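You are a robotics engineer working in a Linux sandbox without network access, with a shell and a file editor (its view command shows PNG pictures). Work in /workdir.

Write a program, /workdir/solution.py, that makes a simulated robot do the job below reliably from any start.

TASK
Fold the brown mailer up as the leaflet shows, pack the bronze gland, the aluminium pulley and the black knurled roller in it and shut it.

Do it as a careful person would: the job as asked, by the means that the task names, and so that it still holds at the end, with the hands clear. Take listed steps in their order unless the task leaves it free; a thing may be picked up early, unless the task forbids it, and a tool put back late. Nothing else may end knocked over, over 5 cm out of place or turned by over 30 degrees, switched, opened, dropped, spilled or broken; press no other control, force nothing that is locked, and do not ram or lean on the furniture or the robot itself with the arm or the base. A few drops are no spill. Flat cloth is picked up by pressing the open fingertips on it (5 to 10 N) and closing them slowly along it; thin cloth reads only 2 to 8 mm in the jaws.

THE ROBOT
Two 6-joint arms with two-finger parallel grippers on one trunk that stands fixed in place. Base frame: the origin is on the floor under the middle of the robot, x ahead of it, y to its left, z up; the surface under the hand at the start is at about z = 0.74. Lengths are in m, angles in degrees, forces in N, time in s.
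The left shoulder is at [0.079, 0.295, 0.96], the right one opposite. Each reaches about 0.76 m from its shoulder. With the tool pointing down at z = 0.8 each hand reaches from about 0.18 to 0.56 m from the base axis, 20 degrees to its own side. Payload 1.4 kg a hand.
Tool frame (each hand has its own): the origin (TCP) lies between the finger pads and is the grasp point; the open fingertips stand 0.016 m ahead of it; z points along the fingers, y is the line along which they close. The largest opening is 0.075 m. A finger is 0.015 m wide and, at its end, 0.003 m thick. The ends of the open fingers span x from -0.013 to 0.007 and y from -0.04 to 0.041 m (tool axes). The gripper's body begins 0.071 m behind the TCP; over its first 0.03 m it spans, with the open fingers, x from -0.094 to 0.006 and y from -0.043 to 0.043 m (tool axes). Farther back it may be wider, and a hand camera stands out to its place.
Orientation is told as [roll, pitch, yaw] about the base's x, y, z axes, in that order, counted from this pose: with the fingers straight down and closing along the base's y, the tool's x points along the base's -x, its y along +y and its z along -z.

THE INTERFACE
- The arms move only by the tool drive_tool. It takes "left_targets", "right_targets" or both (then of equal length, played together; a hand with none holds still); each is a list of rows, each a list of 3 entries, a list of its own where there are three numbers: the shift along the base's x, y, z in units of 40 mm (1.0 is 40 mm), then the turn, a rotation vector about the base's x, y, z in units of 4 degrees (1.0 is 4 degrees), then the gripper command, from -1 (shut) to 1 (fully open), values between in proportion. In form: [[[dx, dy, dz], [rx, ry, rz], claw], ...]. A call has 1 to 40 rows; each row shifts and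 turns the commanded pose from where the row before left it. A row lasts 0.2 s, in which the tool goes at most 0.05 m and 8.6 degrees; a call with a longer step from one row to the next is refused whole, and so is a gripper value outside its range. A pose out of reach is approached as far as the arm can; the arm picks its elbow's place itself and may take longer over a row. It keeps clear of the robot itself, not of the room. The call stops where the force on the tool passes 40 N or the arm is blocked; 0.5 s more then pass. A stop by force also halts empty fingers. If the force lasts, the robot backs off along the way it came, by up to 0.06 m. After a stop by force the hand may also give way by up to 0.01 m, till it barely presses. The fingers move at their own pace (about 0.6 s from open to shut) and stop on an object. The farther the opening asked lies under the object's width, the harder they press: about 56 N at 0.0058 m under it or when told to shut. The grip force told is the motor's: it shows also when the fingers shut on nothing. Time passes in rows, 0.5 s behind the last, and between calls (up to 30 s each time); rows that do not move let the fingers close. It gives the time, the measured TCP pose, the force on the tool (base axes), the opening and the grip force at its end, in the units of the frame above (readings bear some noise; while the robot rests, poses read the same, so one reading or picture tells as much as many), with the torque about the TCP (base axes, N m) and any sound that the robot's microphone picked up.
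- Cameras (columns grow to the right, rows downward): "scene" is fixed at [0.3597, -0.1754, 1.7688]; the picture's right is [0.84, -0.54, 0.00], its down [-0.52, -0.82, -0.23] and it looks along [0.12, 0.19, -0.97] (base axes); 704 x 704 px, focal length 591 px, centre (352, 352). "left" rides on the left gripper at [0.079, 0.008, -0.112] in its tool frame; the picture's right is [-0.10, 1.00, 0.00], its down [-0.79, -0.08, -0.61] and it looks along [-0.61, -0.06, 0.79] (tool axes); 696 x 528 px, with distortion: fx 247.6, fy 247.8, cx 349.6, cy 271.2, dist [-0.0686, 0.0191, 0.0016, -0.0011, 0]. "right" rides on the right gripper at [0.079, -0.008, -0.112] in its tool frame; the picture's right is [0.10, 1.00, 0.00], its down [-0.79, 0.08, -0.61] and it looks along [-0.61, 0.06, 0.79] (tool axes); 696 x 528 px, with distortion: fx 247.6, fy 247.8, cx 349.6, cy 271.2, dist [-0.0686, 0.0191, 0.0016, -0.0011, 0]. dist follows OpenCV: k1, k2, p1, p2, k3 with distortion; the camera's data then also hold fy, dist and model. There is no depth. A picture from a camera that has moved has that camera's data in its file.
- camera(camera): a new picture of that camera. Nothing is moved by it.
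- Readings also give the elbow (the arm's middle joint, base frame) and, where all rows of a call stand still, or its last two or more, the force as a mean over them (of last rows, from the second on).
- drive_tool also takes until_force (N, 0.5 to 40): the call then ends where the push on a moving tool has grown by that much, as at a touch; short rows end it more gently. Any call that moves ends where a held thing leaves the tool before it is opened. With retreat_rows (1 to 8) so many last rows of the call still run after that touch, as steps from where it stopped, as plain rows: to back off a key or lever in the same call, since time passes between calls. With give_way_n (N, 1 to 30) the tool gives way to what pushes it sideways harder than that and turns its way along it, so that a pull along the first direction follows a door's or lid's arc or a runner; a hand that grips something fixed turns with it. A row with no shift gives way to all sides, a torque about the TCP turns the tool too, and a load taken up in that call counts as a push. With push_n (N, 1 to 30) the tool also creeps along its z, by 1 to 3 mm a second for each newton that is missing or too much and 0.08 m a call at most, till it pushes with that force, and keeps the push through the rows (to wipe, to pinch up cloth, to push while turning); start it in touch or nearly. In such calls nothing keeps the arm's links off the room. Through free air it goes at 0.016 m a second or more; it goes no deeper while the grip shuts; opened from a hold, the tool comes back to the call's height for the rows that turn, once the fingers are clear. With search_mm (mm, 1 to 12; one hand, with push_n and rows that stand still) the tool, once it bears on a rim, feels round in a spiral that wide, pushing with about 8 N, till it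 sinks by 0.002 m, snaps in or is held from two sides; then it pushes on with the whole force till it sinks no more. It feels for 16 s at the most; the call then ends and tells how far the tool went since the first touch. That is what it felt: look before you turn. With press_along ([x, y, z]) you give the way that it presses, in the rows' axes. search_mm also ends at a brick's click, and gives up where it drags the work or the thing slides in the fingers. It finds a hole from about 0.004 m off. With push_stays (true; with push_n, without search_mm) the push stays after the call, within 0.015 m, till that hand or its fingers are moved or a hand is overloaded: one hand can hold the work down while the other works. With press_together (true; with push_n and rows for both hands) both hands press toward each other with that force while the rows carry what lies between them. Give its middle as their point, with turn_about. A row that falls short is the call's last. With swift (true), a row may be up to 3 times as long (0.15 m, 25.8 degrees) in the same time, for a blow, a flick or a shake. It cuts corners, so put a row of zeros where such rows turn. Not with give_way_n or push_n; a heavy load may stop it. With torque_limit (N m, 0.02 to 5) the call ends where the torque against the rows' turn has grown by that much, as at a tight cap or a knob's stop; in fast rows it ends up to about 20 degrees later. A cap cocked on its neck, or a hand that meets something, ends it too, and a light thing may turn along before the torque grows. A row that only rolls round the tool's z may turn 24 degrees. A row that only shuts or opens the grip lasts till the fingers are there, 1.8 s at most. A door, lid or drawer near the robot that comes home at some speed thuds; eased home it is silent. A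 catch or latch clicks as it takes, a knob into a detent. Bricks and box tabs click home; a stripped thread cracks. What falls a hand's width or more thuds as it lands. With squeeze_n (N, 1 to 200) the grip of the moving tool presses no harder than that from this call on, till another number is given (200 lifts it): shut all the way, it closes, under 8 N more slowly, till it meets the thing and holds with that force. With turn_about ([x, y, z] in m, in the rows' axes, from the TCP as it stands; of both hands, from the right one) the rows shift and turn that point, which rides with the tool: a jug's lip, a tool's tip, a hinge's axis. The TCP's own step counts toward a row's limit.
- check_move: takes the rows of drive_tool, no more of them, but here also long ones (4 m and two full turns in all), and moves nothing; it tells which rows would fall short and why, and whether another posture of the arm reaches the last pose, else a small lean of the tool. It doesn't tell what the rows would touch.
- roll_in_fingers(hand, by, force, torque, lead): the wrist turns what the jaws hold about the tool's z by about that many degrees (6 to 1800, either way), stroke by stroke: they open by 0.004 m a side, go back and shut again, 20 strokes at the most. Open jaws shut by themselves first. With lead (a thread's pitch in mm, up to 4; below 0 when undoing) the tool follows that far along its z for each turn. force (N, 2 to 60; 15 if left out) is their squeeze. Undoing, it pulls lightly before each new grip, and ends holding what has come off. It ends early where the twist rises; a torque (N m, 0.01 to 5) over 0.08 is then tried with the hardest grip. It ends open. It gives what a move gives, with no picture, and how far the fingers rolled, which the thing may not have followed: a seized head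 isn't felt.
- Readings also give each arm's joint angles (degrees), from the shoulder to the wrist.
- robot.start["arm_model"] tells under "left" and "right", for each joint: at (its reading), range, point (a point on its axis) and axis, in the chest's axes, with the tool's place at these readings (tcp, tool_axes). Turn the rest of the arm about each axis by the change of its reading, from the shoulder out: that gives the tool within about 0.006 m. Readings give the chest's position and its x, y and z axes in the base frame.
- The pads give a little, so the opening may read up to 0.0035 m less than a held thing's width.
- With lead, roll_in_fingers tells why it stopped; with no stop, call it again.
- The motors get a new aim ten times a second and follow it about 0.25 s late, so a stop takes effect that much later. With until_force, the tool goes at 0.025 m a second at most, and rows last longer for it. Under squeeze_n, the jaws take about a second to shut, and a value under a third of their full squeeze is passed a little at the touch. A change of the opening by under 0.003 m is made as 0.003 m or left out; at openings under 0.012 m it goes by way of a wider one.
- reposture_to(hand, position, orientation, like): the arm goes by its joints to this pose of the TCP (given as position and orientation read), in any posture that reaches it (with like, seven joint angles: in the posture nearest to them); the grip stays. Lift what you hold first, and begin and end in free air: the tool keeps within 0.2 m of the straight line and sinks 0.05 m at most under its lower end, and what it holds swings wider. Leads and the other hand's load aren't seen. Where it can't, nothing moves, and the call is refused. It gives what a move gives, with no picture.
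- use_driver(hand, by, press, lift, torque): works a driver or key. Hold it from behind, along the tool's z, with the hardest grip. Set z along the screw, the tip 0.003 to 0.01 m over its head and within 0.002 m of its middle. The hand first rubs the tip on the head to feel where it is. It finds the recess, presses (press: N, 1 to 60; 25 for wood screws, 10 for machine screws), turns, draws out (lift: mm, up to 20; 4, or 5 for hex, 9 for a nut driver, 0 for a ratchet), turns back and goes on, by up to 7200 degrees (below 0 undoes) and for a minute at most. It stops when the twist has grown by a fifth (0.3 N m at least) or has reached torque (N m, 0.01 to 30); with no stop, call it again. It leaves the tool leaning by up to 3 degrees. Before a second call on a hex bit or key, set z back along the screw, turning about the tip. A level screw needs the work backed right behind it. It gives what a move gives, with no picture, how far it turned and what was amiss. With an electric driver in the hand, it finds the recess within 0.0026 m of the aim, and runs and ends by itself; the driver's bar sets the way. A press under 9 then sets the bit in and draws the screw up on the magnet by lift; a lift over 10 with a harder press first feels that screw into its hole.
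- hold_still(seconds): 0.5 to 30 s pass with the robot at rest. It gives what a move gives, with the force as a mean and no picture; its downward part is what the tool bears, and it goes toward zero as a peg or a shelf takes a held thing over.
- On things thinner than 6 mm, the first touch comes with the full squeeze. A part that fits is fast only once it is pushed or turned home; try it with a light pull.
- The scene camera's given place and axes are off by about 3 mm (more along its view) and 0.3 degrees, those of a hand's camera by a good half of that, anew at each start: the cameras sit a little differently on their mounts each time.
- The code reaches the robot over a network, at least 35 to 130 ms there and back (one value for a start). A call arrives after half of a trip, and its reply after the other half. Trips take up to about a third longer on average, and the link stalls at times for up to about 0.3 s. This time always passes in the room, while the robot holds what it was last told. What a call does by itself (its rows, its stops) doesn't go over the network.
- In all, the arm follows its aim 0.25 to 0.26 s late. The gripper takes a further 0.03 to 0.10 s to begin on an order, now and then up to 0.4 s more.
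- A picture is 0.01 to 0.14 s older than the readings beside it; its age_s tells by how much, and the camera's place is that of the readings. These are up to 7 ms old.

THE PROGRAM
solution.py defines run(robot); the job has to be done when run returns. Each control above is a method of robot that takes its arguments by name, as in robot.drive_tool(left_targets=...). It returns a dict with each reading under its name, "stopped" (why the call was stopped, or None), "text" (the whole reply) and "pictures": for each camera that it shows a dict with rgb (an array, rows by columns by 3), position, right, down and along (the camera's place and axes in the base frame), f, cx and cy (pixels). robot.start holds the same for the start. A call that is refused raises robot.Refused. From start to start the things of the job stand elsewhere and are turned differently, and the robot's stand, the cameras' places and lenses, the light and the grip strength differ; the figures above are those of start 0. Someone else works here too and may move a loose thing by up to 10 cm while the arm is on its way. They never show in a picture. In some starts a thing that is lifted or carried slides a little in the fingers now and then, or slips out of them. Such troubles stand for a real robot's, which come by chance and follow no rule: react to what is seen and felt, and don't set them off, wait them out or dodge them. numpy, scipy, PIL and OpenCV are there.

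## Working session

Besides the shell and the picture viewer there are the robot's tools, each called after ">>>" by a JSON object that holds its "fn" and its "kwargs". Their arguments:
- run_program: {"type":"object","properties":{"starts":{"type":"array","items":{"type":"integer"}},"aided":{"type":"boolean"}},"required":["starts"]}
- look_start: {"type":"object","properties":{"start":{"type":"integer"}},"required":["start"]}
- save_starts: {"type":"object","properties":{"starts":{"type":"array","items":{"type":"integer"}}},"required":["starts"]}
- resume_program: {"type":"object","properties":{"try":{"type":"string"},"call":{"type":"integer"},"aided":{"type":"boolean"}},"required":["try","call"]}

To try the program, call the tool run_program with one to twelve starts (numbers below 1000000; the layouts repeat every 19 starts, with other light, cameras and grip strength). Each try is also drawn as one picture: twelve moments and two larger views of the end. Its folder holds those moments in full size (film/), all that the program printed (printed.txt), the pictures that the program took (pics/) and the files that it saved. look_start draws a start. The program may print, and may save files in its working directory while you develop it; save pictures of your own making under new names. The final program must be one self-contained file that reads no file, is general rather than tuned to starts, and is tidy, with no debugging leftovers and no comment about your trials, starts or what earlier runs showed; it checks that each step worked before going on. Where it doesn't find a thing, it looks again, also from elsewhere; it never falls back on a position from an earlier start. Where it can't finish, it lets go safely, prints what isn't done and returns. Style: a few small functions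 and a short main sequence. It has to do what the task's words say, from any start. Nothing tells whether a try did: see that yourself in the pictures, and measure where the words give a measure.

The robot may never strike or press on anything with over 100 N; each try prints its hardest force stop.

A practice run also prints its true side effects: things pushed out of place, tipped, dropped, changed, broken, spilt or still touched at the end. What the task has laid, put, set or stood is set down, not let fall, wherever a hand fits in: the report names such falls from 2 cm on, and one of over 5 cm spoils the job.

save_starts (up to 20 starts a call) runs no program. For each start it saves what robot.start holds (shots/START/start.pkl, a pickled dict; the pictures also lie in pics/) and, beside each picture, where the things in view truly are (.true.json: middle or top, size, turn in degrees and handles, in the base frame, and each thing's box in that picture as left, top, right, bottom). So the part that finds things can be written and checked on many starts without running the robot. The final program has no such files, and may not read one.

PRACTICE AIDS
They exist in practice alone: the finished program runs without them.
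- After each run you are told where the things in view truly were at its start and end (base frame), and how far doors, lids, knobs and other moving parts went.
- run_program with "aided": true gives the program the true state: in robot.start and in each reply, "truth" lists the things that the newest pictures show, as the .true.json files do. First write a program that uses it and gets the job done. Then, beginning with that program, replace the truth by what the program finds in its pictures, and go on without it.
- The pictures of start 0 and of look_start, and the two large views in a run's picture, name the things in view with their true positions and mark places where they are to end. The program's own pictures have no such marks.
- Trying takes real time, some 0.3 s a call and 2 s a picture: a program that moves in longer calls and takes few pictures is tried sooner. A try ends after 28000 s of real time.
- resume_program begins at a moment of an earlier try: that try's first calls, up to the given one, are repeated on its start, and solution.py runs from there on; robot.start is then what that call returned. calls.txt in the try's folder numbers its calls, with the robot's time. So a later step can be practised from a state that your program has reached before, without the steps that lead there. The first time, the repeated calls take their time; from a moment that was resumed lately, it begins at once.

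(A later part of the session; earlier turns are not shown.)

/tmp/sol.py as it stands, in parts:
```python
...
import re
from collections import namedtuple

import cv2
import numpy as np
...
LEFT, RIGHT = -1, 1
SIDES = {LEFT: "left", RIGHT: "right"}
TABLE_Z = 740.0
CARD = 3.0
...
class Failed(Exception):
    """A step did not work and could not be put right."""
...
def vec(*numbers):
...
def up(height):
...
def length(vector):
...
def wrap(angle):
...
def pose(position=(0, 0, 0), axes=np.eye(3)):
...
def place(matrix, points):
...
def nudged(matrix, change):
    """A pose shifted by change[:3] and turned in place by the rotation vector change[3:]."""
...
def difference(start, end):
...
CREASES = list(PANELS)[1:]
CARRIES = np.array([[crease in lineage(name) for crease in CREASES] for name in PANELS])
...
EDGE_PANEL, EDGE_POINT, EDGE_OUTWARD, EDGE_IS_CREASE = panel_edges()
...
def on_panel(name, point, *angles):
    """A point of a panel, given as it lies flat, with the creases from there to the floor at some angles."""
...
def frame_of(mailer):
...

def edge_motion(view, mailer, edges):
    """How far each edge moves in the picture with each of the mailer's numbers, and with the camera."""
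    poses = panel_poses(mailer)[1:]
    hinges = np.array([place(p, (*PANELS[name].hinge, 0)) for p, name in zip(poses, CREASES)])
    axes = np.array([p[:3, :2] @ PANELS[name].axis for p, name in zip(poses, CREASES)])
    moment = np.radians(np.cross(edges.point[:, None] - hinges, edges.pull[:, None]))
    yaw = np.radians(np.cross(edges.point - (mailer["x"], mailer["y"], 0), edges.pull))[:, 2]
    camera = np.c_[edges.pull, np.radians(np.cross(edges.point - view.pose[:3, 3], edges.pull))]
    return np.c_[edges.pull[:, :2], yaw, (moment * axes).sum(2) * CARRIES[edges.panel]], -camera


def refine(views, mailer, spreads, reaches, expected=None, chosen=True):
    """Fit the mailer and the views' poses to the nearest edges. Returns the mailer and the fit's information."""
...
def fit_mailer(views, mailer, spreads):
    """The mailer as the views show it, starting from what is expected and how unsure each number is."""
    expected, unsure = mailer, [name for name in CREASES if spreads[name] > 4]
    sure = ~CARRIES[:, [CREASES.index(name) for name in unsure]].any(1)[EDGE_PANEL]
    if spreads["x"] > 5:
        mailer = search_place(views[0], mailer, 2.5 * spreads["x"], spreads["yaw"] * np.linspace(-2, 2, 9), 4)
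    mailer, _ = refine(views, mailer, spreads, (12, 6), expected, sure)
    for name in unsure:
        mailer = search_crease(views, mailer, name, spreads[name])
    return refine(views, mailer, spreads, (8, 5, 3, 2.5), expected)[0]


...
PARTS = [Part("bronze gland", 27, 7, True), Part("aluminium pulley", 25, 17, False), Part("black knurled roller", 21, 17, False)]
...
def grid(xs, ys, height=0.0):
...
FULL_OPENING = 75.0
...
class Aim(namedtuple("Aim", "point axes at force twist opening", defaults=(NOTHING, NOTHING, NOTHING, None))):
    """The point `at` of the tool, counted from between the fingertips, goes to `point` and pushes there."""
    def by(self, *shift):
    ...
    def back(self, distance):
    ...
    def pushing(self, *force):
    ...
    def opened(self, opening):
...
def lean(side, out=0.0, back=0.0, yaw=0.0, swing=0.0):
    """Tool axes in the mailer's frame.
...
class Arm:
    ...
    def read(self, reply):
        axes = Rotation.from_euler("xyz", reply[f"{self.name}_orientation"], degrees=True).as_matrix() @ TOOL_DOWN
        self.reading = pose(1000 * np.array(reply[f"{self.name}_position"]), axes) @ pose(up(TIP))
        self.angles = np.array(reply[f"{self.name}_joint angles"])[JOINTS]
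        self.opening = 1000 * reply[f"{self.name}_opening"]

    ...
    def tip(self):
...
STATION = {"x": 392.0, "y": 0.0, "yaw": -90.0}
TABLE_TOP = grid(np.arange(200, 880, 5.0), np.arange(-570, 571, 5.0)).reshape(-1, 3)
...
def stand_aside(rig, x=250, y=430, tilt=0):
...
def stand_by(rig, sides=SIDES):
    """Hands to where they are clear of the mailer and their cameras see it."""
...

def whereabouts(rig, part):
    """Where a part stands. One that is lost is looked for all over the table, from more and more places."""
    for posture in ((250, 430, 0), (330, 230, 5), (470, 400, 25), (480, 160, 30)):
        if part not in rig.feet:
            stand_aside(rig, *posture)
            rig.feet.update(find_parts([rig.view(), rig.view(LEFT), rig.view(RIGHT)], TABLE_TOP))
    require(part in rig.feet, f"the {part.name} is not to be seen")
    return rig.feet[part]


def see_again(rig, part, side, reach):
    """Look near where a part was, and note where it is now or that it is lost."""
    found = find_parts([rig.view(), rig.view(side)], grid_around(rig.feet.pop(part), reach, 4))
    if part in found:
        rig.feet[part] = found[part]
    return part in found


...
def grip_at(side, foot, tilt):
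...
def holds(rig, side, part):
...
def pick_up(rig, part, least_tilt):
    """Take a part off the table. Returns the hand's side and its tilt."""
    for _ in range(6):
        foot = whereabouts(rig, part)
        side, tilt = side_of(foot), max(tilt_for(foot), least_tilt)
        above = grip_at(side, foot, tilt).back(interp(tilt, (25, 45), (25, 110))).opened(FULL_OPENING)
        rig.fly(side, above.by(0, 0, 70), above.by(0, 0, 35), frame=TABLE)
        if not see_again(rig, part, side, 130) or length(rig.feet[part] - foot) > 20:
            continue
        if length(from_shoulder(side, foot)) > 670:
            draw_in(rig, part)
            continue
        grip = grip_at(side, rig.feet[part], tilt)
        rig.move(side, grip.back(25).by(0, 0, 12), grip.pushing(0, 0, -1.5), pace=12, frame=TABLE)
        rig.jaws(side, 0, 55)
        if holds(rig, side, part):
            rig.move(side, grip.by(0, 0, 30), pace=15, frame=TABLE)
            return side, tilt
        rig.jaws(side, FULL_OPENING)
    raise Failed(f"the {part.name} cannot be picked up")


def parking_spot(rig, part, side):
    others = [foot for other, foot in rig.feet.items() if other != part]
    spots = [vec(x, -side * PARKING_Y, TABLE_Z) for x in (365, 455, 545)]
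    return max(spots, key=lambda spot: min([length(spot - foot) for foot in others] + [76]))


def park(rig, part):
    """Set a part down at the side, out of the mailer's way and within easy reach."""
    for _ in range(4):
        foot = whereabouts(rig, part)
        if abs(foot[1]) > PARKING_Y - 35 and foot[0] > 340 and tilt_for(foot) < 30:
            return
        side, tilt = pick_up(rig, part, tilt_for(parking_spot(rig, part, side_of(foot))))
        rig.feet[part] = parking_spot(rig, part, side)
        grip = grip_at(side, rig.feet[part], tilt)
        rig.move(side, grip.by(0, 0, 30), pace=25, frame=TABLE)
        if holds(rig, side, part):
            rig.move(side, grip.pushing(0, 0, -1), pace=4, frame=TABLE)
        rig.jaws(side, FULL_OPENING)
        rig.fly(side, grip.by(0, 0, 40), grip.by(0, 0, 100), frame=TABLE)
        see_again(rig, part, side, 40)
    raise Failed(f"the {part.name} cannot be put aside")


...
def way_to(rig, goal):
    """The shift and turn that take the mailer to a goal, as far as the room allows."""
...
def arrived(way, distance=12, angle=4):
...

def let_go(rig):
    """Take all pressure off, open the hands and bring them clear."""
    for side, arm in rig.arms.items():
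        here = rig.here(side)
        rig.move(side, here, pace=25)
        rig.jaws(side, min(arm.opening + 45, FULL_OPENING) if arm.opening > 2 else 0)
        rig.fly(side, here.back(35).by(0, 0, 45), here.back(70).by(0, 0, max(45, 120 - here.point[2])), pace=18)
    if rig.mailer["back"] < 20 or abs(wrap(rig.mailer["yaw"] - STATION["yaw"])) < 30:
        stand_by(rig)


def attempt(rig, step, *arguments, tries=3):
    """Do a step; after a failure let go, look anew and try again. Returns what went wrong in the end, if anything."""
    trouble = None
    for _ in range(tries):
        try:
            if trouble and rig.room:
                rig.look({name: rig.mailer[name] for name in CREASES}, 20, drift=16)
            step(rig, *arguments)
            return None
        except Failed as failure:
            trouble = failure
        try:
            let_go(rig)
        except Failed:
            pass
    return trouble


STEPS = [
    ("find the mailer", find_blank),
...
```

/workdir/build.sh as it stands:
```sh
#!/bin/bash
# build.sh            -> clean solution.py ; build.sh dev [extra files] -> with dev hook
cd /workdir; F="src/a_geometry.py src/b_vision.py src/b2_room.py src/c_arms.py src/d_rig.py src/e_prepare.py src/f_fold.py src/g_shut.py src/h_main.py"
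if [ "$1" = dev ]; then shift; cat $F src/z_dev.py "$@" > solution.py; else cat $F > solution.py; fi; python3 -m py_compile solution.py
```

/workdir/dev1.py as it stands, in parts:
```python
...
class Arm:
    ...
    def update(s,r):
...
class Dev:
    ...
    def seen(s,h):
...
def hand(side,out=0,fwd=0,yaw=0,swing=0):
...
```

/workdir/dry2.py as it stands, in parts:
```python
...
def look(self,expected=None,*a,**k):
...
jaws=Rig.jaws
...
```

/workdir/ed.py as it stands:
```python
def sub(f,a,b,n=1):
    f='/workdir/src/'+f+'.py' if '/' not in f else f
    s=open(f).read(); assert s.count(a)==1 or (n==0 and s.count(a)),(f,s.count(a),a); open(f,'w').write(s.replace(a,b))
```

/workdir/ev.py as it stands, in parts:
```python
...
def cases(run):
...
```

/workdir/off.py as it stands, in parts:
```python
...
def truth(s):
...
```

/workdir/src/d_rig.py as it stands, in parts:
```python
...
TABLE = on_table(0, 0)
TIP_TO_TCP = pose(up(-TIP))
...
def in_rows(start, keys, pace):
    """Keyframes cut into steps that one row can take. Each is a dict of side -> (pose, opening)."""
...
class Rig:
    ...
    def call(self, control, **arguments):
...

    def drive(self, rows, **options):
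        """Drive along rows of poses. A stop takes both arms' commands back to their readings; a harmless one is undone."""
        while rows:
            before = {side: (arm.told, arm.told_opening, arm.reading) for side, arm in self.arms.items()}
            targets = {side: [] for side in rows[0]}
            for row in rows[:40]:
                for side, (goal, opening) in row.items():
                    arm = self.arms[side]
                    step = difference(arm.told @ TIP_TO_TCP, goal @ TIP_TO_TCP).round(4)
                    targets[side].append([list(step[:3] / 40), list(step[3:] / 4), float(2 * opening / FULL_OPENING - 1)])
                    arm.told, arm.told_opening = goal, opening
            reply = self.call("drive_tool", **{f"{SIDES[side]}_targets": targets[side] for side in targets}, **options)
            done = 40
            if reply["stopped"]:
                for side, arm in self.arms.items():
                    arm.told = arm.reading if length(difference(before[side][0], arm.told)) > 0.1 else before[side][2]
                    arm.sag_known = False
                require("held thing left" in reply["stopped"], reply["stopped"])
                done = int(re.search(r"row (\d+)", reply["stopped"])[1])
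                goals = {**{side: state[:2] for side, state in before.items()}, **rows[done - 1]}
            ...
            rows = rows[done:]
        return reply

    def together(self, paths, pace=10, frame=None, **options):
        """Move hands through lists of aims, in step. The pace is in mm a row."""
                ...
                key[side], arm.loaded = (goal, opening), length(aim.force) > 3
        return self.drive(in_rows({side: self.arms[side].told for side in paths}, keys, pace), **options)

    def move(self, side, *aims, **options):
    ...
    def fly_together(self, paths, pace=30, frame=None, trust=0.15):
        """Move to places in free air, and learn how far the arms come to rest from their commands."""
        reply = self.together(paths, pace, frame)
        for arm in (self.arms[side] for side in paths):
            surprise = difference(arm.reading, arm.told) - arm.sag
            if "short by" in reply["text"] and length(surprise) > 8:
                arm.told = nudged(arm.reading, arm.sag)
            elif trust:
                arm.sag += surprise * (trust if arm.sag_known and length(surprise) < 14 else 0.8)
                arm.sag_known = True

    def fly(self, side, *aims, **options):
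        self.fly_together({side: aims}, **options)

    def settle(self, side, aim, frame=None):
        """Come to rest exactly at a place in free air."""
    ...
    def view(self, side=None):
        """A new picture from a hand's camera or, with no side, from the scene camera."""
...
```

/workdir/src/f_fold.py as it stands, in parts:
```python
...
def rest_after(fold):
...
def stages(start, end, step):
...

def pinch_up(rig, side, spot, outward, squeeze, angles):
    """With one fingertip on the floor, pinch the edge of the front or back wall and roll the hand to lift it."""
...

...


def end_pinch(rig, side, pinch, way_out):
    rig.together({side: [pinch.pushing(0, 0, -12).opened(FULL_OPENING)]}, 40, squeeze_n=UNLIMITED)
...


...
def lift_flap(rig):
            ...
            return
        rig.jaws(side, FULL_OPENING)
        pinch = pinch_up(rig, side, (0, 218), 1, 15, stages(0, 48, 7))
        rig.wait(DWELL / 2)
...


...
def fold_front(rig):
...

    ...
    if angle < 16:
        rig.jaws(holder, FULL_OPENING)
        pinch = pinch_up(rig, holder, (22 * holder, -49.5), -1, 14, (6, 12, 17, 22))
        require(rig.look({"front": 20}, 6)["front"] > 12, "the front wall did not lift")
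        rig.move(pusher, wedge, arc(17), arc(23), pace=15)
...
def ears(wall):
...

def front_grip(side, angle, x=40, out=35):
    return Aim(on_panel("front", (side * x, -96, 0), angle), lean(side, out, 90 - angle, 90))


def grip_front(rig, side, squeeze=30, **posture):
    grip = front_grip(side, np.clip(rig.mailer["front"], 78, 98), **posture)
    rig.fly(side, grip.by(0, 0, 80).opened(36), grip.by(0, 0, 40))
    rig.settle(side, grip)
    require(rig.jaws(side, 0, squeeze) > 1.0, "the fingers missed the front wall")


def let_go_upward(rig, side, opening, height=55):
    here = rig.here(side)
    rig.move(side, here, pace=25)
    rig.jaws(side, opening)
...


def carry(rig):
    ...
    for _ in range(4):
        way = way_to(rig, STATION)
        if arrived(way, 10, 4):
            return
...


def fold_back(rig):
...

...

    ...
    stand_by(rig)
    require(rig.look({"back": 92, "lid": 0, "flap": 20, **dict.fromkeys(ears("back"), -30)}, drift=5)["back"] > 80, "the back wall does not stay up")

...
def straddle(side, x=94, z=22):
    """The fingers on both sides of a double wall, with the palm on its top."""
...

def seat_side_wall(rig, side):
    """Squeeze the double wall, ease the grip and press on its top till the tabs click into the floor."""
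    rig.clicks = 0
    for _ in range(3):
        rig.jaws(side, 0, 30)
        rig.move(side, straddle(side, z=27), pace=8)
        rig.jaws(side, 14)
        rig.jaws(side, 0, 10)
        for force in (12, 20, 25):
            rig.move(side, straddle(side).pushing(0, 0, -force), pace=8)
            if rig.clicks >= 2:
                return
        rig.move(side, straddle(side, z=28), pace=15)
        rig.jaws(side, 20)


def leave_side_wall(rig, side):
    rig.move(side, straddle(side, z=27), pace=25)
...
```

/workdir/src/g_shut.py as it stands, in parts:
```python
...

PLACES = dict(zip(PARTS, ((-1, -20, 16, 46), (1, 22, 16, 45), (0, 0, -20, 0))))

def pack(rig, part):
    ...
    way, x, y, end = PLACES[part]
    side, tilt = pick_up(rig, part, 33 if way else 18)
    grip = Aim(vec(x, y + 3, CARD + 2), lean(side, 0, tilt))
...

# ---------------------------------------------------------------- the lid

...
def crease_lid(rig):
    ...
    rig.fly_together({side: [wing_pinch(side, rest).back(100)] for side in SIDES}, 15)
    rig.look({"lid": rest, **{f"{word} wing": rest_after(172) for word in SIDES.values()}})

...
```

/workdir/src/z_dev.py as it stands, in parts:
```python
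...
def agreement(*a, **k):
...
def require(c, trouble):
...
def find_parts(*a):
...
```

```bash
cd /workdir; cp -r src src_bak_c12; cat > /tmp/e2.py <<'EOF'
from ed import sub
def between(f, a, b, new):
    f='/workdir/src/'+f+'.py'; s=open(f).read(); i=s.index(a); j=s.index(b,i) if b else len(s); open(f,'w').write(s[:i]+new+s[j:])
# tracker
sub('b_vision','''def edge_motion(''','''def mend(views, mailer, name):
    """The mailer with one crease sought over its whole range, if the views plainly contradict its angle."""
    chosen = CARRIES[EDGE_PANEL, CREASES.index(name)]
    if 0.05 < agreement(views, mailer, chosen)[1] < 0.6:
        options = [mailer] + [{**mailer, name: angle} for angle in range(-44, 176, 4)]
        scores, shares = np.array([agreement(views, option, chosen, 3) for option in options]).T
        if scores.max() > scores[0] + 20 and shares[scores.argmax()] > 0.8:
            return options[scores.argmax()]
    return mailer


def edge_motion(''')
sub('b_vision','''    return refine(views, mailer, spreads, (8, 5, 3, 2.5), expected)[0]''','''    mailer, _ = refine(views, mailer, spreads, (8, 5, 3, 2.5), expected)
    for name in (name for name in CREASES if spreads[name] > 1):
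        mended = mend(views, mailer, name)
        if mended is not mailer:
            expected = {**expected, name: mended[name]}
            mailer, _ = refine(views, mended, spreads, (6, 4, 2.5), expected)
    return mailer''')
# rig
between('d_rig','    def drive(self','    def together(','''    def play(self, rows, **options):
        """Play rows of poses in one call, keeping track of the commands. Returns the row it ended in, if that was early."""
        before = {side: (arm.told, arm.reading) for side, arm in self.arms.items()}
        targets = {side: [] for side in rows[0]}
        for row in rows:
            for side, (goal, opening) in row.items():
                arm = self.arms[side]
                step = difference(arm.told @ TIP_TO_TCP, goal @ TIP_TO_TCP).round(4)
                targets[side].append([list(step[:3] / 40), list(step[3:] / 4), float(2 * opening / FULL_OPENING - 1)])
                arm.told, arm.told_opening = goal, opening
        reply = self.call("drive_tool", **{f"{SIDES[side]}_targets": targets[side] for side in targets}, **options)
        if reply["stopped"]:
            for side, arm in self.arms.items():
                arm.told = arm.reading if length(difference(before[side][0], arm.told)) > 0.1 else before[side][1]
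                arm.sag_known = False
            require("held thing left" in reply["stopped"], reply["stopped"])
            return int(re.search(r"row (\\d+)", reply["stopped"])[1])
        short = re.search(r"(left|right) hand out of reach.*?row (\\d+)", reply["text"])
        if short:
            for side, (goal, _) in rows[int(short[2]) - 1].items():
                arm = self.arms[side]
                arm.told = nudged(arm.reading, arm.sag) if arm.name == short[1] and not arm.loaded else goal
            return int(short[2])

    def drive(self, rows, **options):
        """Drive along rows of poses. After a harmless stop or a row out of reach, the hands take up their way again."""
        held = {side: (arm.told, arm.told_opening) for side, arm in self.arms.items()}
        while rows:
            ended = self.play(rows[:40], **options)
            while ended:
                goal, rows = rows[min(ended, len(rows) - 1)], rows[ended + 1:]
                start = {side: arm.told for side, arm in self.arms.items()}
                ended = self.play(in_rows(start, [{**held, **goal}], 15)[:40]) and min(len(rows), 1)
                if not ended:
                    return self.drive(rows, **options)
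            rows = rows[40:]

''')
sub('d_rig','''        return self.drive(in_rows({side: self.arms[side].told for side in paths}, keys, pace), **options)''','''        self.drive(in_rows({side: self.arms[side].told for side in paths}, keys, pace), **options)''')
between('d_rig','''        reply = self.together(paths, pace, frame)''','    def fly(self','''        self.together(paths, pace, frame)
        for arm in (self.arms[side] for side in paths if trust):
            surprise = difference(arm.reading, arm.told) - arm.sag
            arm.sag += surprise * (trust if arm.sag_known and length(surprise) < 14 else 0.8)
            arm.sag_known = True

''')
sub('c_arms','''        self.opening = 1000 * reply[f"{self.name}_opening"]''','''        self.opening, self.grip = 1000 * reply[f"{self.name}_opening"], reply[f"{self.name}_grip_force"]''')
# pinch
between('f_fold','def pinch_up(','def end_pinch(','''def pinch_up(rig, side, spot, outward, span, squeeze, angles):
    """With one fingertip pressed on a spot, pinch the edge of a panel that ends a span away and roll the hand to lift it."""
    def rolled(angle, opening):
        return Aim(vec(*spot, CARD), lean(side, 0, outward * angle, 90), (0, outward * side * (opening / 2 + 2), 0))

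    opening = rig.jaws(side, FULL_OPENING)
    flat, force = rolled(-6, opening), (0, -4 * outward, -24)
    rig.fly(side, flat.by(0, 0, 50), flat.by(0, 0, 18))
    rig.settle(side, flat.by(0, 0, 10))
    rig.move(side, flat, flat.pushing(0, 0, -24), flat.pushing(*force))
    opening = rig.jaws(side, span - 4, squeeze)
    rig.move(side, rolled(-1, opening).pushing(*force))
    opening = rig.jaws(side, span - 11, squeeze)
    require(rig.arms[side].grip > 4, "the fingers missed the panel's edge")
    for angle in angles:
        rig.move(side, rolled(angle, opening).pushing(*force)._replace(twist=vec(0.25 * outward, 0, 0)))
    return rolled(angles[-1], FULL_OPENING - 2)


''')
sub('f_fold','''        rig.jaws(side, FULL_OPENING)
        pinch = pinch_up(rig, side, (0, 218), 1, 15, stages(0, 48, 7))''','''        pinch = pinch_up(rig, side, (0, 218), 1, 65, 15, stages(0, 48, 7))''')
sub('f_fold','''        rig.jaws(holder, FULL_OPENING)
        pinch = pinch_up(rig, holder, (22 * holder, -49.5), -1, 14, (6, 12, 17, 22))
        require(rig.look({"front": 20}, 6)["front"] > 12''','''        pinch = pinch_up(rig, holder, (22 * holder, -49.5), -1, 69.5, 14, (6, 12, 17, 22))
        require(rig.look({"front": 18}, 10)["front"] > 12''')
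between('f_fold','def front_grip(','def let_go_upward(','''def front_grip(side, angle, x=40, out=35):
    return Aim(on_panel("front", (side * x, -96, 0), angle), lean(side, out, 90 - max(angle, 72), 90))


def grip_front(rig, side, squeeze=30, **posture):
    angle = np.clip(rig.mailer["front"], 55, 98)
    grip = front_grip(side, angle, **posture)
    above = grip.by(0, -24 * np.cos(np.radians(angle)), 40)
    rig.fly(side, above.by(0, 0, 40).opened(36), above)
    rig.settle(side, grip)
    require(rig.jaws(side, 0, squeeze) > 1.0, "the fingers missed the front wall")


''')
sub('f_fold','''        way = way_to(rig, STATION)
        if arrived(way, 10, 4):''','''        way = way_to(rig, {**STATION, "x": STATION["x"] - 18})
        if arrived(way, 10, 4):''')
sub('f_fold','''    require(rig.look({"back": 92, "lid": 0, "flap": 20, **dict.fromkeys(ears("back"), -30)}, drift=5)["back"] > 80, "the back wall does not stay up")''',
'''    seen = rig.look({"back": 92, "front": 68, "flap": 20, **dict.fromkeys(ears("back"), -30)}, drift=5)
    require(seen["back"] > 80, "the back wall does not stay up")''')
between('f_fold','def seat_side_wall(','def leave_side_wall(','''def seat_side_wall(rig, side):
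    """Squeeze the double wall, ease the grip and press on its top till the tabs click into the floor."""
    rig.clicks = 0
    for eased in (8.4, 9.4, 7.6, 9.0, 8.0):
        rig.jaws(side, 0, 30)
        rig.move(side, straddle(side, z=27), pace=8)
        rig.jaws(side, 14)
        rig.jaws(side, eased, 30)
        for force in (12, 20, 25):
            rig.move(side, straddle(side).pushing(0, 0, -force), pace=8)
            if rig.clicks >= 2:
                return
        rig.move(side, straddle(side, z=28), pace=15)
        rig.jaws(side, 20)


''')
# parts
between('e_prepare','def whereabouts(','def see_again(','''def is_found(rig, part):
    """Is a part's place known? One that is lost is looked for all round the mailer, from more and more places."""
    x, y, _ = place(np.linalg.inv(frame_of(rig.mailer)), TABLE_TOP).T
    for posture in ((250, 430, 0), (330, 230, 5), (470, 400, 25), (500, 240, 30)):
        if part not in rig.feet:
            stand_aside(rig, *posture)
            rig.feet.update(find_parts([rig.view(), rig.view(LEFT), rig.view(RIGHT)], TABLE_TOP[(abs(x) > 115) | (abs(y) > 70)]))
    return part in rig.feet


def whereabouts(rig, part):
    require(is_found(rig, part), f"the {part.name} is not to be seen")
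    return rig.feet[part]


''')
between('e_prepare','''        grip = grip_at(side, rig.feet[part], tilt)
        rig.move(side, grip.back(25)''','def parking_spot(','''        grip = grip_at(side, rig.feet[part], tilt)
        rig.settle(side, grip.by(0, 0, 22), TABLE)
        rig.move(side, grip.pushing(0, 0, -1), pace=4, frame=TABLE)
        rig.jaws(side, 0, 55)
        if holds(rig, side, part):
            foot_in_hand = place(np.linalg.inv(rig.arms[side].tip()), rig.feet[part]) * (1, 0, 1)
            rig.move(side, grip.by(0, 0, 30), pace=15, frame=TABLE)
            return side, tilt, foot_in_hand
        rig.jaws(side, FULL_OPENING)
    raise Failed(f"the {part.name} cannot be picked up")


''')
sub('e_prepare','''Returns the hand's side and its tilt."""''','''Returns the hand's side, its tilt, and where the part's foot is in the hand."""''')
sub('e_prepare','side, tilt = pick_up(','side, tilt, _ = pick_up(')
between('g_shut','PLACES = ','# ---------------------------------------------------------------- the lid','''Berth = namedtuple("Berth", "x y tilt shove flank height")
BERTHS = dict(zip(PARTS, (Berth(-24, 18, 33, -16, 15, 15), Berth(24, 18, 33, 21, 25, 9), Berth(3, -22, 16, 0, 21, 9))))


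def shove(rig, side, berth, axes):
    """Push a part that was just set down along the mailer's floor, by its flank, to make room for the next."""
    way = np.sign(berth.shove)
    touching = Aim(vec(berth.x - way * (berth.flank + 3), berth.y, berth.height), axes)
    rig.jaws(side, 0)
    rig.settle(side, touching.by(-8 * way, 0, 18))
    rig.move(side, touching.by(-8 * way, 0, 0), touching.by(berth.shove, 0, 0).pushing(way, 0, 0), pace=5)
    rig.move(side, touching.by(berth.shove - 6 * way, 0, 20), pace=12)


def put_in(rig, part):
    """Carry a part into the open mailer and set it down. Returns whether it stayed in the hand all the way."""
    berth = BERTHS[part]
    side, tilt, foot_in_hand = pick_up(rig, part, berth.tilt)
    down = Aim(vec(berth.x, berth.y, CARD), lean(side, 0, tilt), foot_in_hand)
    del rig.feet[part]
    rig.move(side, rig.here(side).by(0, 0, 10), Aim(vec(side * 190, -20, 45), down.axes), pace=30)
    rig.move(side, Aim(vec(side * 150, -20, 105), down.axes), down.by(0, -12, 98), down.by(0, 0, 50), pace=30)
    rig.settle(side, down.by(0, 0, 22))
    rig.move(side, down.pushing(0, 0, -1.5), pace=4)
    held = holds(rig, side, part)
    rig.jaws(side, 2 * part.radius + 7)
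    rig.fly(side, down.by(0, 0, 30), pace=12)
    if held and berth.shove:
        shove(rig, side, berth, down.axes)
    rig.fly(side, down.by(0, -5, 75), Aim(vec(side * 40, -45, 120), down.axes), pace=25)
    stand_by(rig, [side])
    rig.look()
    return held


def is_inside(rig, part):
    floor = place(frame_of(rig.mailer) @ pose(up(CARD - TABLE_Z)), grid(np.arange(-70, 71, 3.0), np.arange(-33, 34, 3.0)).reshape(-1, 3))
    return part in find_parts([rig.view(), rig.view(LEFT), rig.view(RIGHT)], floor, 0.42)


def pack(rig, part):
    """Put a part in the mailer. If it slips on the way, it has to be found either on the table or in the mailer."""
    if not put_in(rig, part):
        require(not is_found(rig, part), f"the {part.name} slipped from the fingers")
        stand_by(rig)
        require(is_inside(rig, part), f"the {part.name} is lost")


''')
sub('g_shut','''rest_after(172) for word in SIDES.values()}})''','''rest_after(172) for word in SIDES.values()}}, 4)''')
between('h_main','def let_go(','STEPS = [','''def let_go(rig):
    """Take all pressure off, open the hands and bring them clear, as far as that goes."""
    for side, arm in rig.arms.items():
        with suppress(Failed):
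            here = rig.here(side)
            rig.move(side, here, pace=25)
            rig.jaws(side, min(arm.opening + 45, FULL_OPENING) if arm.opening > 2 else 0)
            rig.fly(side, here.back(35).by(0, 0, 45), here.back(70).by(0, 0, max(45, 120 - here.point[2])), pace=18)
    if rig.mailer["back"] < 20 or abs(wrap(rig.mailer["yaw"] - STATION["yaw"])) < 30:
        with suppress(Failed):
            stand_by(rig)


def attempt(rig, step, *arguments, tries=3):
    """Do a step; after a failure let go, look anew and try again. Returns what went wrong in the end, if anything."""
    trouble = None
    for _ in range(tries):
        try:
            if trouble and rig.room:
                rig.look({name: rig.mailer[name] for name in CREASES}, 4, drift=16)
            step(rig, *arguments)
            return None
        except Failed as failure:
            trouble = failure
        let_go(rig)
    return trouble


''')
sub('a_geometry','from collections import namedtuple\n','from collections import namedtuple\nfrom contextlib import suppress\n')
EOF
python3 - <<'EOF'
import sys; sys.path.insert(0,'/workdir'); exec(open('/tmp/e2.py').read())
EOF
echo "UNTIL, TRIES = 99, 2" > /tmp/x.py; ./build.sh dev /tmp/x.py; cat dry2.py | head -80
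```

```text
"dry2.py START [k] : runs the src program against a fake robot (limits, keep-out, hand-hand) with vision bypassed"
import sys,pickle,traceback,glob
from hand import *
from off import truth,truepose
from fit0 import reading
import os,functools
@functools.lru_cache(None)
def hulls(o): return {k:ConvexHull(v).equations for k,v in hand_parts(o).items()}
def card_check(s,rows,note,i):
    if not os.environ.get('CARD') or not any(f.name=='fly_together' for f in traceback.extract_stack()): return
    PP=G['panel_poses'](rig.mailer)
    for h in rows:
        I=np.linalg.inv(s.T[h]); H=hulls(round((s.g[h]+1)*37.5))
        for n,P in zip(G['PANELS'],PP):
            p=place(I@P,PTS[n][::2])
            if p[:,2].min()>30 or np.linalg.norm(p,axis=1).min()>230: continue
            d,k=min(((p@E[:,:3].T+E[:,3]).max(1).min()-1.5,k) for k,E in H.items())
            if d<float(os.environ['CARD']): note(h[0]+' '+''.join(w[0] for w in n.split()) if ' ' in n else h[0]+' '+n,d,i,' '+k)
src=open('dry.py').read().replace("            if i%3 and i<N-1: continue","            card_check(s,rows,note,i)\n            if i%3 and i<N-1: continue"); exec(src[src.index('class Fake'):src.index("        if W:")]+'''        if W: print(f'call {s.n}','<'.join(f'{f.name}:{f.lineno}' for f in traceback.extract_stack()[::-1] if f.filename=='sol' and f.name not in('call','drive','together','move','fly','fly_together','attempt','run'))[:70],*[v[1] for v in W.values()],sep='  ')
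        return s.reply()
''')
n=int(sys.argv[1]); K=float(sys.argv[2]) if len(sys.argv)>2 else 0.63; UNTIL=int(sys.argv[3]) if len(sys.argv)>3 else 99
G={}; code=''.join(open(f).read() for f in sorted(glob.glob('src/[a-h]*.py'),key=lambda f:f.replace('b2_','b_z'))); open('/tmp/sol.py','w').write(code); exec(compile(code,'sol','exec'),G)
import os
if os.environ.get('REAL'): G['JOINT_STIFFNESS']=G['JOINT_STIFFNESS']*1e3
f=Fake(n); T=truth(n%19); M=truepose(T); Rig=G['Rig']; rig=Rig(f); S={}
def look(self,expected=None,*a,**k):
    e=dict(expected or {})
    if e.get('back')==82: e['back']=78
    self.mailer={**self.mailer,**e}; return self.mailer
Rig.look=look; view=Rig.view
def find_blank(rig):
    p=f.start['pictures']['scene']; v=G['View'](p,rig.tables['scene'],rig.scene,(1,1),[x for a in rig.arms.values() for x in a.solids(True)])
    G['stand_aside'](rig); rig.mailer=G['flat_mailer'](*M[:2,3],np.degrees(np.arctan2(M[1,0],M[0,0]))); rig.feet={P:1000*np.array([*T[P.name]['centre'][:2],.74]) for P in G['PARTS']}; rig.room=G['Room'](v,rig.mailer,rig.feet.values())
    print('mailer',[round(rig.mailer[k]) for k in('x','y','yaw')],'edge',rig.room.near_edge)
Rig.view=lambda *a:None
G['STEPS'][0]=('find',find_blank); G['see_again']=G['is_packed']=lambda *a:True; G['holds']=lambda *a:True; G['sight_blank']=lambda rig,side:rig.arms[side].sightings.append(0)
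jaws=Rig.jaws
def j(self,side,o,sq=200):
    jaws(self,side,o,sq); return o or {14:62,15:62}.get(sq,6)
Rig.jaws=j
def po(rig,side,arc,crease,target):
    out=np.sign(G['PANELS'][crease].hinge[1])
    for a,F in((140,9),(150,15),(160,22)):
        if a<target+5: rig.move(side,arc(a+3).pushing(0,-.25*out*F,-F))
    return target
G['press_over']=po; here=Rig.here
def tog(self,paths,pace=10,frame=None,**k):
    for s,p in paths.items(): S[s]=(G['frame_of'](self.mailer) if frame is None else frame)@pose(p[-1].point,p[-1].axes)@pose(-np.array(p[-1].at,float))
    return tog0(self,paths,pace,frame,**k)
tog0=Rig.together; Rig.together=tog
for s,a in rig.arms.items(): a.tip=(lambda s,a:lambda:S.get(s,a.reading))(s,a)
st=G['stroke']
def stroke(rig,way):
    if len(sys.argv)>4: print('   stroke',[round(rig.mailer[k]) for k in('x','y','yaw')],way)
    t=f.n; st(rig,way); S['strokes']=S.get('strokes',0)+1
G['stroke']=stroke
def req(c,t):
    if not c: print('  require failed:',t,)
G['require']=req
for name,step,*args in G['STEPS'][:UNTIL+1]:
    t=f.t; step(rig,*args)
    if len(sys.argv)>4: print('==',name,round(f.t-t),[round(rig.mailer[k]) for k in('x','y','yaw')])
print('dry ok',S.get('strokes'),f.n,'calls',round(f.t),'s')
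```

```bash
cd /workdir; cat >> ed.py <<'EOF'
def between(f, a, b, new):
    f='/workdir/src/'+f+'.py'; s=open(f).read(); i=s.index(a); j=s.index(b,i) if b else len(s); open(f,'w').write(s[:i]+new+s[j:])
EOF
python3 - <<'EOF'
import sys; sys.path.insert(0,'/workdir')
from ed import *
between('d_rig','''            ended = self.play(rows[:40], **options)''','    def together(','''            ended = self.play(rows[:40], **options)
            if not ended:
                rows = rows[40:]
            while ended:
                goal, rows = rows[min(ended, len(rows) - 1)], rows[ended + 1:]
                start = {side: arm.told for side, arm in self.arms.items()}
                ended = self.play(in_rows(start, [{**held, **goal}], 15)[:40]) and min(len(rows), 1)

''')
sub('/workdir/dry2.py',"G['is_packed']","G['is_inside']")
sub('/workdir/dry2.py',"    jaws(self,side,o,sq); return o or {14:62,15:62}.get(sq,6)","    jaws(self,side,o,sq); self.arms[side].grip=10; return o or 6")
EOF
grep -n "grip_force\|def reply" -A3 dry.py | head -20; for s in 0 7; do CARD=3 python3 dry2.py $s 2>&1 | cut -c1-220 | tail -32; done
```

```text
11:    def reply(s):
12-        r=dict(s.start,stopped=None,text='',time=s.t)
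13-        for h,T in s.T.items():
14-            r[h+'_position']=list(T[:3,3]/1000); r[h+'_orientation']=list(Rotation.from_matrix(T[:3,:3]@TOOL_DOWN).as_euler('xyz',degrees=True)); r[h+'_joint angles']=list(s.q[h]); r[h+'_opening']=(s.g[h]+1)*.0375; r[h+'_ft_force']=[0,0,9.]
call 47  play:693<stroke:1021<slide_sideways:1040  l li=-3@1/8 f0-  r ro=-3@1/8 f1-  r rfe=-6@2/8 f1+
call 63  play:693<end_pinch:1121<lift_flap:1134  l lid=-4@1/6 f2-
call 74  play:693<back_away:1097<raise_back:1163  r floor=-8@1/15 f3+  r front=-9@1/15 f3+
call 90  play:693<end_pinch:1121<fold_front:1185  l floor=-2@1/5 f0+  l front=-3@1/5 f0-
call 104  play:693<back_away:1097<fold_front:1203  l floor=-7@1/11 f2-  l back=-16@1/11 body  l lid=-13@1/11 body  l rbe=-7@2/11 body  l rw=-7@1/11 body
call 113  play:693<hold_down:1091<fold_back:1260  r ri=2@8/8 f0-
call 119  play:693<fold_back:1264  l floor=-3@2/28 f0-  l front=-9@1/28 f3-  l lo=-1@1/28 f1+  l lfe=-8@1/28 f4-  l lw=-9@23/28 f4+  l lid=-1@23/28 f2-  l flap=3@23/28 f2-
call 120  play:693<back_away:1097<fold_back:1265  r ri=-7@1/8 f2-
call 126  play:693<fold_back_ear:1319<fold_ears:1348  l lbe=2@16/16 f1+
call 139  play:693<fold_back_ear:1322<fold_ears:1348  l back=-4@1/13 f1-  l lbe=-4@1/13 f1-  l lw=-9@1/13 body
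call 159  play:693<fold_back_ear:1319<fold_ears:1348  r rbe=-5@16/16 f1+
call 256  play:693<leave_side_wall:1427<close_side:1438  r ri=-16@1/4 body
call 260  play:693<stand_by:822<close_side:1440  r ri=-2@2/11 f2+
call 324  play:693<leave_side_wall:1427<close_side:1438  l li=-16@1/4 body
call 328  play:693<stand_by:822<close_side:1440  l li=-0@1/6 f2-
call 336  play:693<settle:749<put_in:1473<pack:1493  l lid=-4@1/2 f4+
call 339  play:693<put_in:1477<pack:1493  l lid=-4@2/3 f4+  l lt=2@1/3 f3+  l li=2@1/3 f3+  l lw=-1@1/3 f3+
call 341  play:693<settle:749<shove:1460<put_in:1479<pack:1493  l lid=-3@1/2 f4-
call 344  play:693<put_in:1480<pack:1493  l lid=-0@1/5 f3-  l flap=-6@2/5 f4-
call 353  play:693<settle:749<put_in:1473<pack:1493  l lid=-4@1/2 f4-
call 356  play:693<put_in:1477<pack:1493  l floor=2@1/4 f0-  l lid=-3@4/4 f4-  l rw=2@2/4 f3-
call 358  play:693<settle:749<shove:1460<put_in:1479<pack:1493  l lid=-3@1/3 f4-
call 361  play:693<put_in:1480<pack:1493  l lid=-1@2/7 f3+  l flap=-6@3/7 f4+
call 370  play:693<settle:749<put_in:1473<pack:1493  r lid=3@2/2 f3+
call 373  play:693<put_in:1477<pack:1493  r lid=2@3/3 f3+
call 374  play:693<put_in:1480<pack:1493  r flap=3@2/5 body
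call 375  play:693<stand_by:822<put_in:1481<pack:1493  r flap=2@1/6 f3+
call 388  play:693<fold_flap:1532<fold_lid_parts:1579  r flap=-8@5/15 f2+
call 406  play:693<crease_lid:1572<fold_lid_parts:1583  l lid=-2@1/7 f0+  l lw=-2@1/7 f0+  r lid=-1@1/7 f0-  r rw=-2@1/7 f0-
call 418  play:693<shut:1608  r flap=-5@1/11 f1-
call 420  play:693<shut:1612  l front=-6@1/8 f1+  l lid=-9@1/8 f4-  l flap=-9@1/8 f4-  l lw=-9@1/8 f4+
dry ok 1 421 calls 708 s
call 37  play:693<stroke:1021<slide_sideways:1040  r ro=-5@2/8 f1-  r rfe=-5@2/8 f1+
call 53  play:693<end_pinch:1121<lift_flap:1134  l lid=-4@1/6 f2-
call 64  play:693<back_away:1097<raise_back:1163  r floor=-9@1/15 f3+  r front=-9@1/15 f4-
call 80  play:693<end_pinch:1121<fold_front:1185  l floor=-4@1/6 f1+  l front=-3@1/6 f0-
call 94  play:693<back_away:1097<fold_front:1203  l floor=-6@1/11 f2-  l back=-16@1/11 body  l lid=-14@1/11 body  l rbe=-6@2/11 body  l rw=-8@1/11 body
call 103  play:693<hold_down:1091<fold_back:1260  r ri=2@8/8 f0-
call 109  play:693<fold_back:1264  l floor=-3@2/28 f0-  l front=-9@1/28 f3-  l lo=-1@1/28 f1+  l lfe=-8@1/28 f4-  l lw=-9@23/28 f4+  l lid=-1@23/28 f2-  l flap=3@23/28 f2-
call 110  play:693<back_away:1097<fold_back:1265  r ri=-7@1/8 f2-
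call 116  play:693<fold_back_ear:1319<fold_ears:1348  l lbe=2@16/16 f1+
call 129  play:693<fold_back_ear:1322<fold_ears:1348  l back=-4@1/13 f1-  l lbe=-4@1/13 f1-  l lw=-9@1/13 body
call 149  play:693<fold_back_ear:1319<fold_ears:1348  r rbe=-5@16/16 f1+
call 246  play:693<leave_side_wall:1427<close_side:1438  r ri=-16@1/4 body
call 250  play:693<stand_by:822<close_side:1440  r ri=-2@2/11 f2+
call 314  play:693<leave_side_wall:1427<close_side:1438  l li=-16@1/4 body
call 318  play:693<stand_by:822<close_side:1440  l li=-0@1/6 f2-
call 326  play:693<settle:749<put_in:1473<pack:1493  l lid=-4@1/2 f4-
call 329  play:693<put_in:1477<pack:1493  l lid=-4@2/3 f4+  l lt=2@1/3 f3+  l li=2@1/3 f3+  l lw=-1@1/3 f3+
call 331  play:693<settle:749<shove:1460<put_in:1479<pack:1493  l lid=-3@1/2 f4-
call 334  play:693<put_in:1480<pack:1493  l lid=-0@1/5 f3-  l flap=-6@2/5 f4-
call 343  play:693<settle:749<put_in:1473<pack:1493  l lid=-4@1/2 f4-
call 346  play:693<put_in:1477<pack:1493  l floor=2@1/4 f0-  l lid=-3@4/4 f4+  l rw=2@2/4 f3-
call 348  play:693<settle:749<shove:1460<put_in:1479<pack:1493  l lid=-3@1/3 f4-
call 351  play:693<put_in:1480<pack:1493  l lid=-1@2/7 f3+  l flap=-6@3/7 f4+
call 360  play:693<settle:749<put_in:1473<pack:1493  r lid=3@2/2 f3+
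call 363  play:693<put_in:1477<pack:1493  r lid=2@3/3 f3-
call 364  play:693<put_in:1480<pack:1493  r flap=3@2/5 body
call 365  play:693<stand_by:822<put_in:1481<pack:1493  r flap=2@1/6 f3+
call 378  play:693<fold_flap:1532<fold_lid_parts:1579  r flap=-8@5/15 f2+
call 396  play:693<crease_lid:1572<fold_lid_parts:1583  l lid=-2@1/7 f0+  l lw=-2@1/7 f0+  r lid=-1@1/7 f0-  r rw=-2@1/7 f0-
call 408  play:693<shut:1608  r flap=-5@1/11 f1-
call 410  play:693<shut:1612  l front=-6@1/8 f1+  l lid=-9@1/8 f4-  l flap=-9@1/8 f4-  l lw=-9@1/8 f4+
dry ok 2 411 calls 688 s
```

```bash
cd /workdir; python3 - <<'EOF'
import sys; sys.path.insert(0,'/workdir')
from ed import *
sub('g_shut','Berth(-24, 18, 33, -16, 15, 15), Berth(24, 18, 33, 21, 25, 9), Berth(3, -22, 16, 0, 21, 9)','Berth(-24, 18, 38, -16, 15, 15), Berth(24, 18, 38, 21, 25, 9), Berth(3, -22, 18, 0, 21, 9)')
sub('g_shut','down.by(0, -5, 75), Aim(vec(side * 40, -45, 120), down.axes)','down.by(0, -8, 72), Aim(vec(side * 40, -50, 110), down.axes)')
EOF
CARD=4 python3 dry2.py 0 2>&1 | cut -c1-220 | grep "put_in\|dry"; python3 dry2.py 3 | cut -c1-200;  REAL=1 python3 dry2.py 3 | cut -c1-200
cat > /tmp/t.py <<'EOF'
exec(open('/workdir/ev.py').read())
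import time
for run in sys.argv[1:]:
    t=time.time(); n=0
    for i,V,guess,spreads,L in cases(run):
        m=fit_mailer(V,guess,spreads); tr=L['truth']; n+=1
        bad=[f"{short(k)} {L['mailer'][k]:.0f}->{m[k]:.0f}({tr.get(k,-999):.0f})" for k in CREASES if abs(m[k]-L['mailer'][k])>6]
        if bad: print(run,i,round(L['t']),*bad)
    print(run,n,'looks',round((time.time()-t)/n,2),'s each')
EOF
python3 /tmp/t.py 092_start0 092_start5 092_start6 092_start1
```

```text
call 329  play:693<pick_up:930<put_in:1468<pack:1493  l keepout=-11@9/9 cam
call 330  play:693<settle:749<pick_up:937<put_in:1468<pack:1493  l keepout=-5@1/7 cam
call 336  play:693<settle:749<put_in:1473<pack:1493  l lid=2@2/2 f3-
call 339  play:693<put_in:1477<pack:1493  l floor=2@1/4 f0-  l lid=2@4/4 f3+  l lt=1@1/4 f3+  l li=1@1/4 f3+  l lfe=3@1/4 f3+  l lw=1@4/4 f3+
call 341  play:693<settle:749<shove:1460<put_in:1479<pack:1493  l lid=3@1/2 f3+
call 344  play:693<put_in:1480<pack:1493  l flap=1@2/5 f3-
call 353  play:693<settle:749<put_in:1473<pack:1493  l lid=2@2/2 f3-
call 356  play:693<put_in:1477<pack:1493  l floor=2@1/4 f0-  l lid=2@4/4 f3-  l rw=1@4/4 f3-
call 358  play:693<settle:749<shove:1460<put_in:1479<pack:1493  l lid=2@1/3 f3-
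call 361  play:693<put_in:1480<pack:1493  l flap=1@2/6 f3-
call 370  play:693<settle:749<put_in:1473<pack:1493  r lid=4@1/2 f3+
dry ok 1 421 calls 710 s
mailer [432, -168, -40] edge 236.0
call 328  play:693<pick_up:930<put_in:1468<pack:1493  l keepout=-11@9/9 cam
call 329  play:693<settle:749<pick_up:937<put_in:1468<pack:1493  l keepout=-5@1/7 cam
dry ok 2 420 calls 702 s
mailer [432, -168, -40] edge 236.0
call 328  play:693<pick_up:930<put_in:1468<pack:1493  l keepout=-11@9/9 cam
call 329  play:693<settle:749<pick_up:937<put_in:1468<pack:1493  l keepout=-5@1/7 cam
dry ok 2 420 calls 621 s
092_start0 14 353 F 77->62(-999)
092_start0 14 looks 0.85 s each
092_start5 13 316 F 75->63(-999)
092_start5 37 looks 0.4 s each
092_start6 11 239 F 18->-1(-0)
092_start6 12 267 F 74->-2(0) lfe -9->-1(0) rfe -8->-0(0)
092_start6 13 286 F 73->-2(0) lfe -9->-1(0) rfe -8->-1(0)
092_start6 14 306 F 74->-1(0) lfe -9->-1(0) rfe -8->-1(0)
092_start6 15 313 F 75->-1(0) lfe -9->-2(-999)
092_start6 15 looks 0.54 s each
092_start1 41 looks 0.44 s each
```

```bash
cd /workdir; cat > /tmp/t.py <<'EOF'
import sys; sys.path.insert(0,'/workdir')
from off import truth
import numpy as np
for n in range(19):
    T=truth(n); o=[]
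    for k,v in T.items():
        if 'mailer' in k or 'centre' not in v: continue
        c=1000*np.array(v['centre'][:2])
        if abs(c[1])>250: o.append(f"{k[:8]} {c.round()} {np.round(1000*np.array(v['size'][:2]))}")
    print(n,*o)
EOF
python3 /tmp/t.py | cut -c1-260
```

```text
0 bronze g [469. 304.] [54. 54.] aluminiu [770. 261.] [50. 50.] black kn [ 632. -307.] [42. 42.]
1 bronze g [366. 366.] [54. 54.]
2 bronze g [443. 372.] [54. 54.] aluminiu [562. 320.] [50. 50.] black kn [ 416. -260.] [42. 42.]
3 black kn [ 476. -385.] [42. 42.]
4 bronze g [380. 416.] [54. 54.] aluminiu [486. 318.] [50. 50.]
5 bronze g [487. 342.] [54. 54.] aluminiu [339. 380.] [50. 50.]
6 bronze g [621. 323.] [54. 54.] aluminiu [325. 308.] [50. 50.]
7 black kn [ 381. -418.] [42. 42.]
8 bronze g [319. 351.] [54. 54.] aluminiu [505. 363.] [50. 50.] black kn [ 428. -306.] [42. 42.]
9 bronze g [473. 302.] [54. 54.] black kn [ 561. -396.] [42. 42.]
10 bronze g [336. 265.] [54. 54.]
11
12 bronze g [477. 348.] [54. 54.] aluminiu [478. 262.] [50. 50.] black kn [ 645. -257.] [42. 42.]
13 bronze g [531. 331.] [54. 54.] aluminiu [428. 360.] [50. 50.]
14 black kn [ 498. -361.] [42. 42.]
15 aluminiu [528. 380.] [50. 50.]
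16 aluminiu [314. 379.] [50. 50.]
17 bronze g [441. 463.] [54. 54.] aluminiu [311. 430.] [50. 50.]
18 bronze g [497. 301.] [54. 54.] aluminiu [447. 465.] [50. 50.]
```

```bash
cd /workdir; python3 - <<'EOF'
import sys; sys.path.insert(0,'/workdir')
from ed import *
sub('e_prepare','for x in (365, 455, 545)]','for x in (392, 475, 558)]')
sub('e_prepare','and foot[0] > 340 and','and foot[0] > 378 and')
EOF
for s in 3 5 17; do python3 dry2.py $s | cut -c1-200; done; echo "UNTIL, TRIES = 99, 2" > /tmp/x.py; ./build.sh dev /tmp/x.py
```

```text
mailer [432, -168, -40] edge 236.0
dry ok 2 420 calls 702 s
mailer [394, 85, -47] edge 184.0
dry ok 2 420 calls 701 s
mailer [396, 111, -131] edge 184.0
call 11  play:693<pick_up:930<park:960  l keepout=-15@9/9 cam
call 12  play:693<settle:749<pick_up:937<park:960  l keepout=-11@1/3 cam
call 13  play:693<pick_up:938<park:960  l keepout=-8@6/6 cam
call 14  play:693<jaws:762<pick_up:939<park:960  l keepout=-8@1/3 cam
call 15  play:693<pick_up:942<park:960  l keepout=-7@1/3 cam
dry ok 2 411 calls 689 s
```

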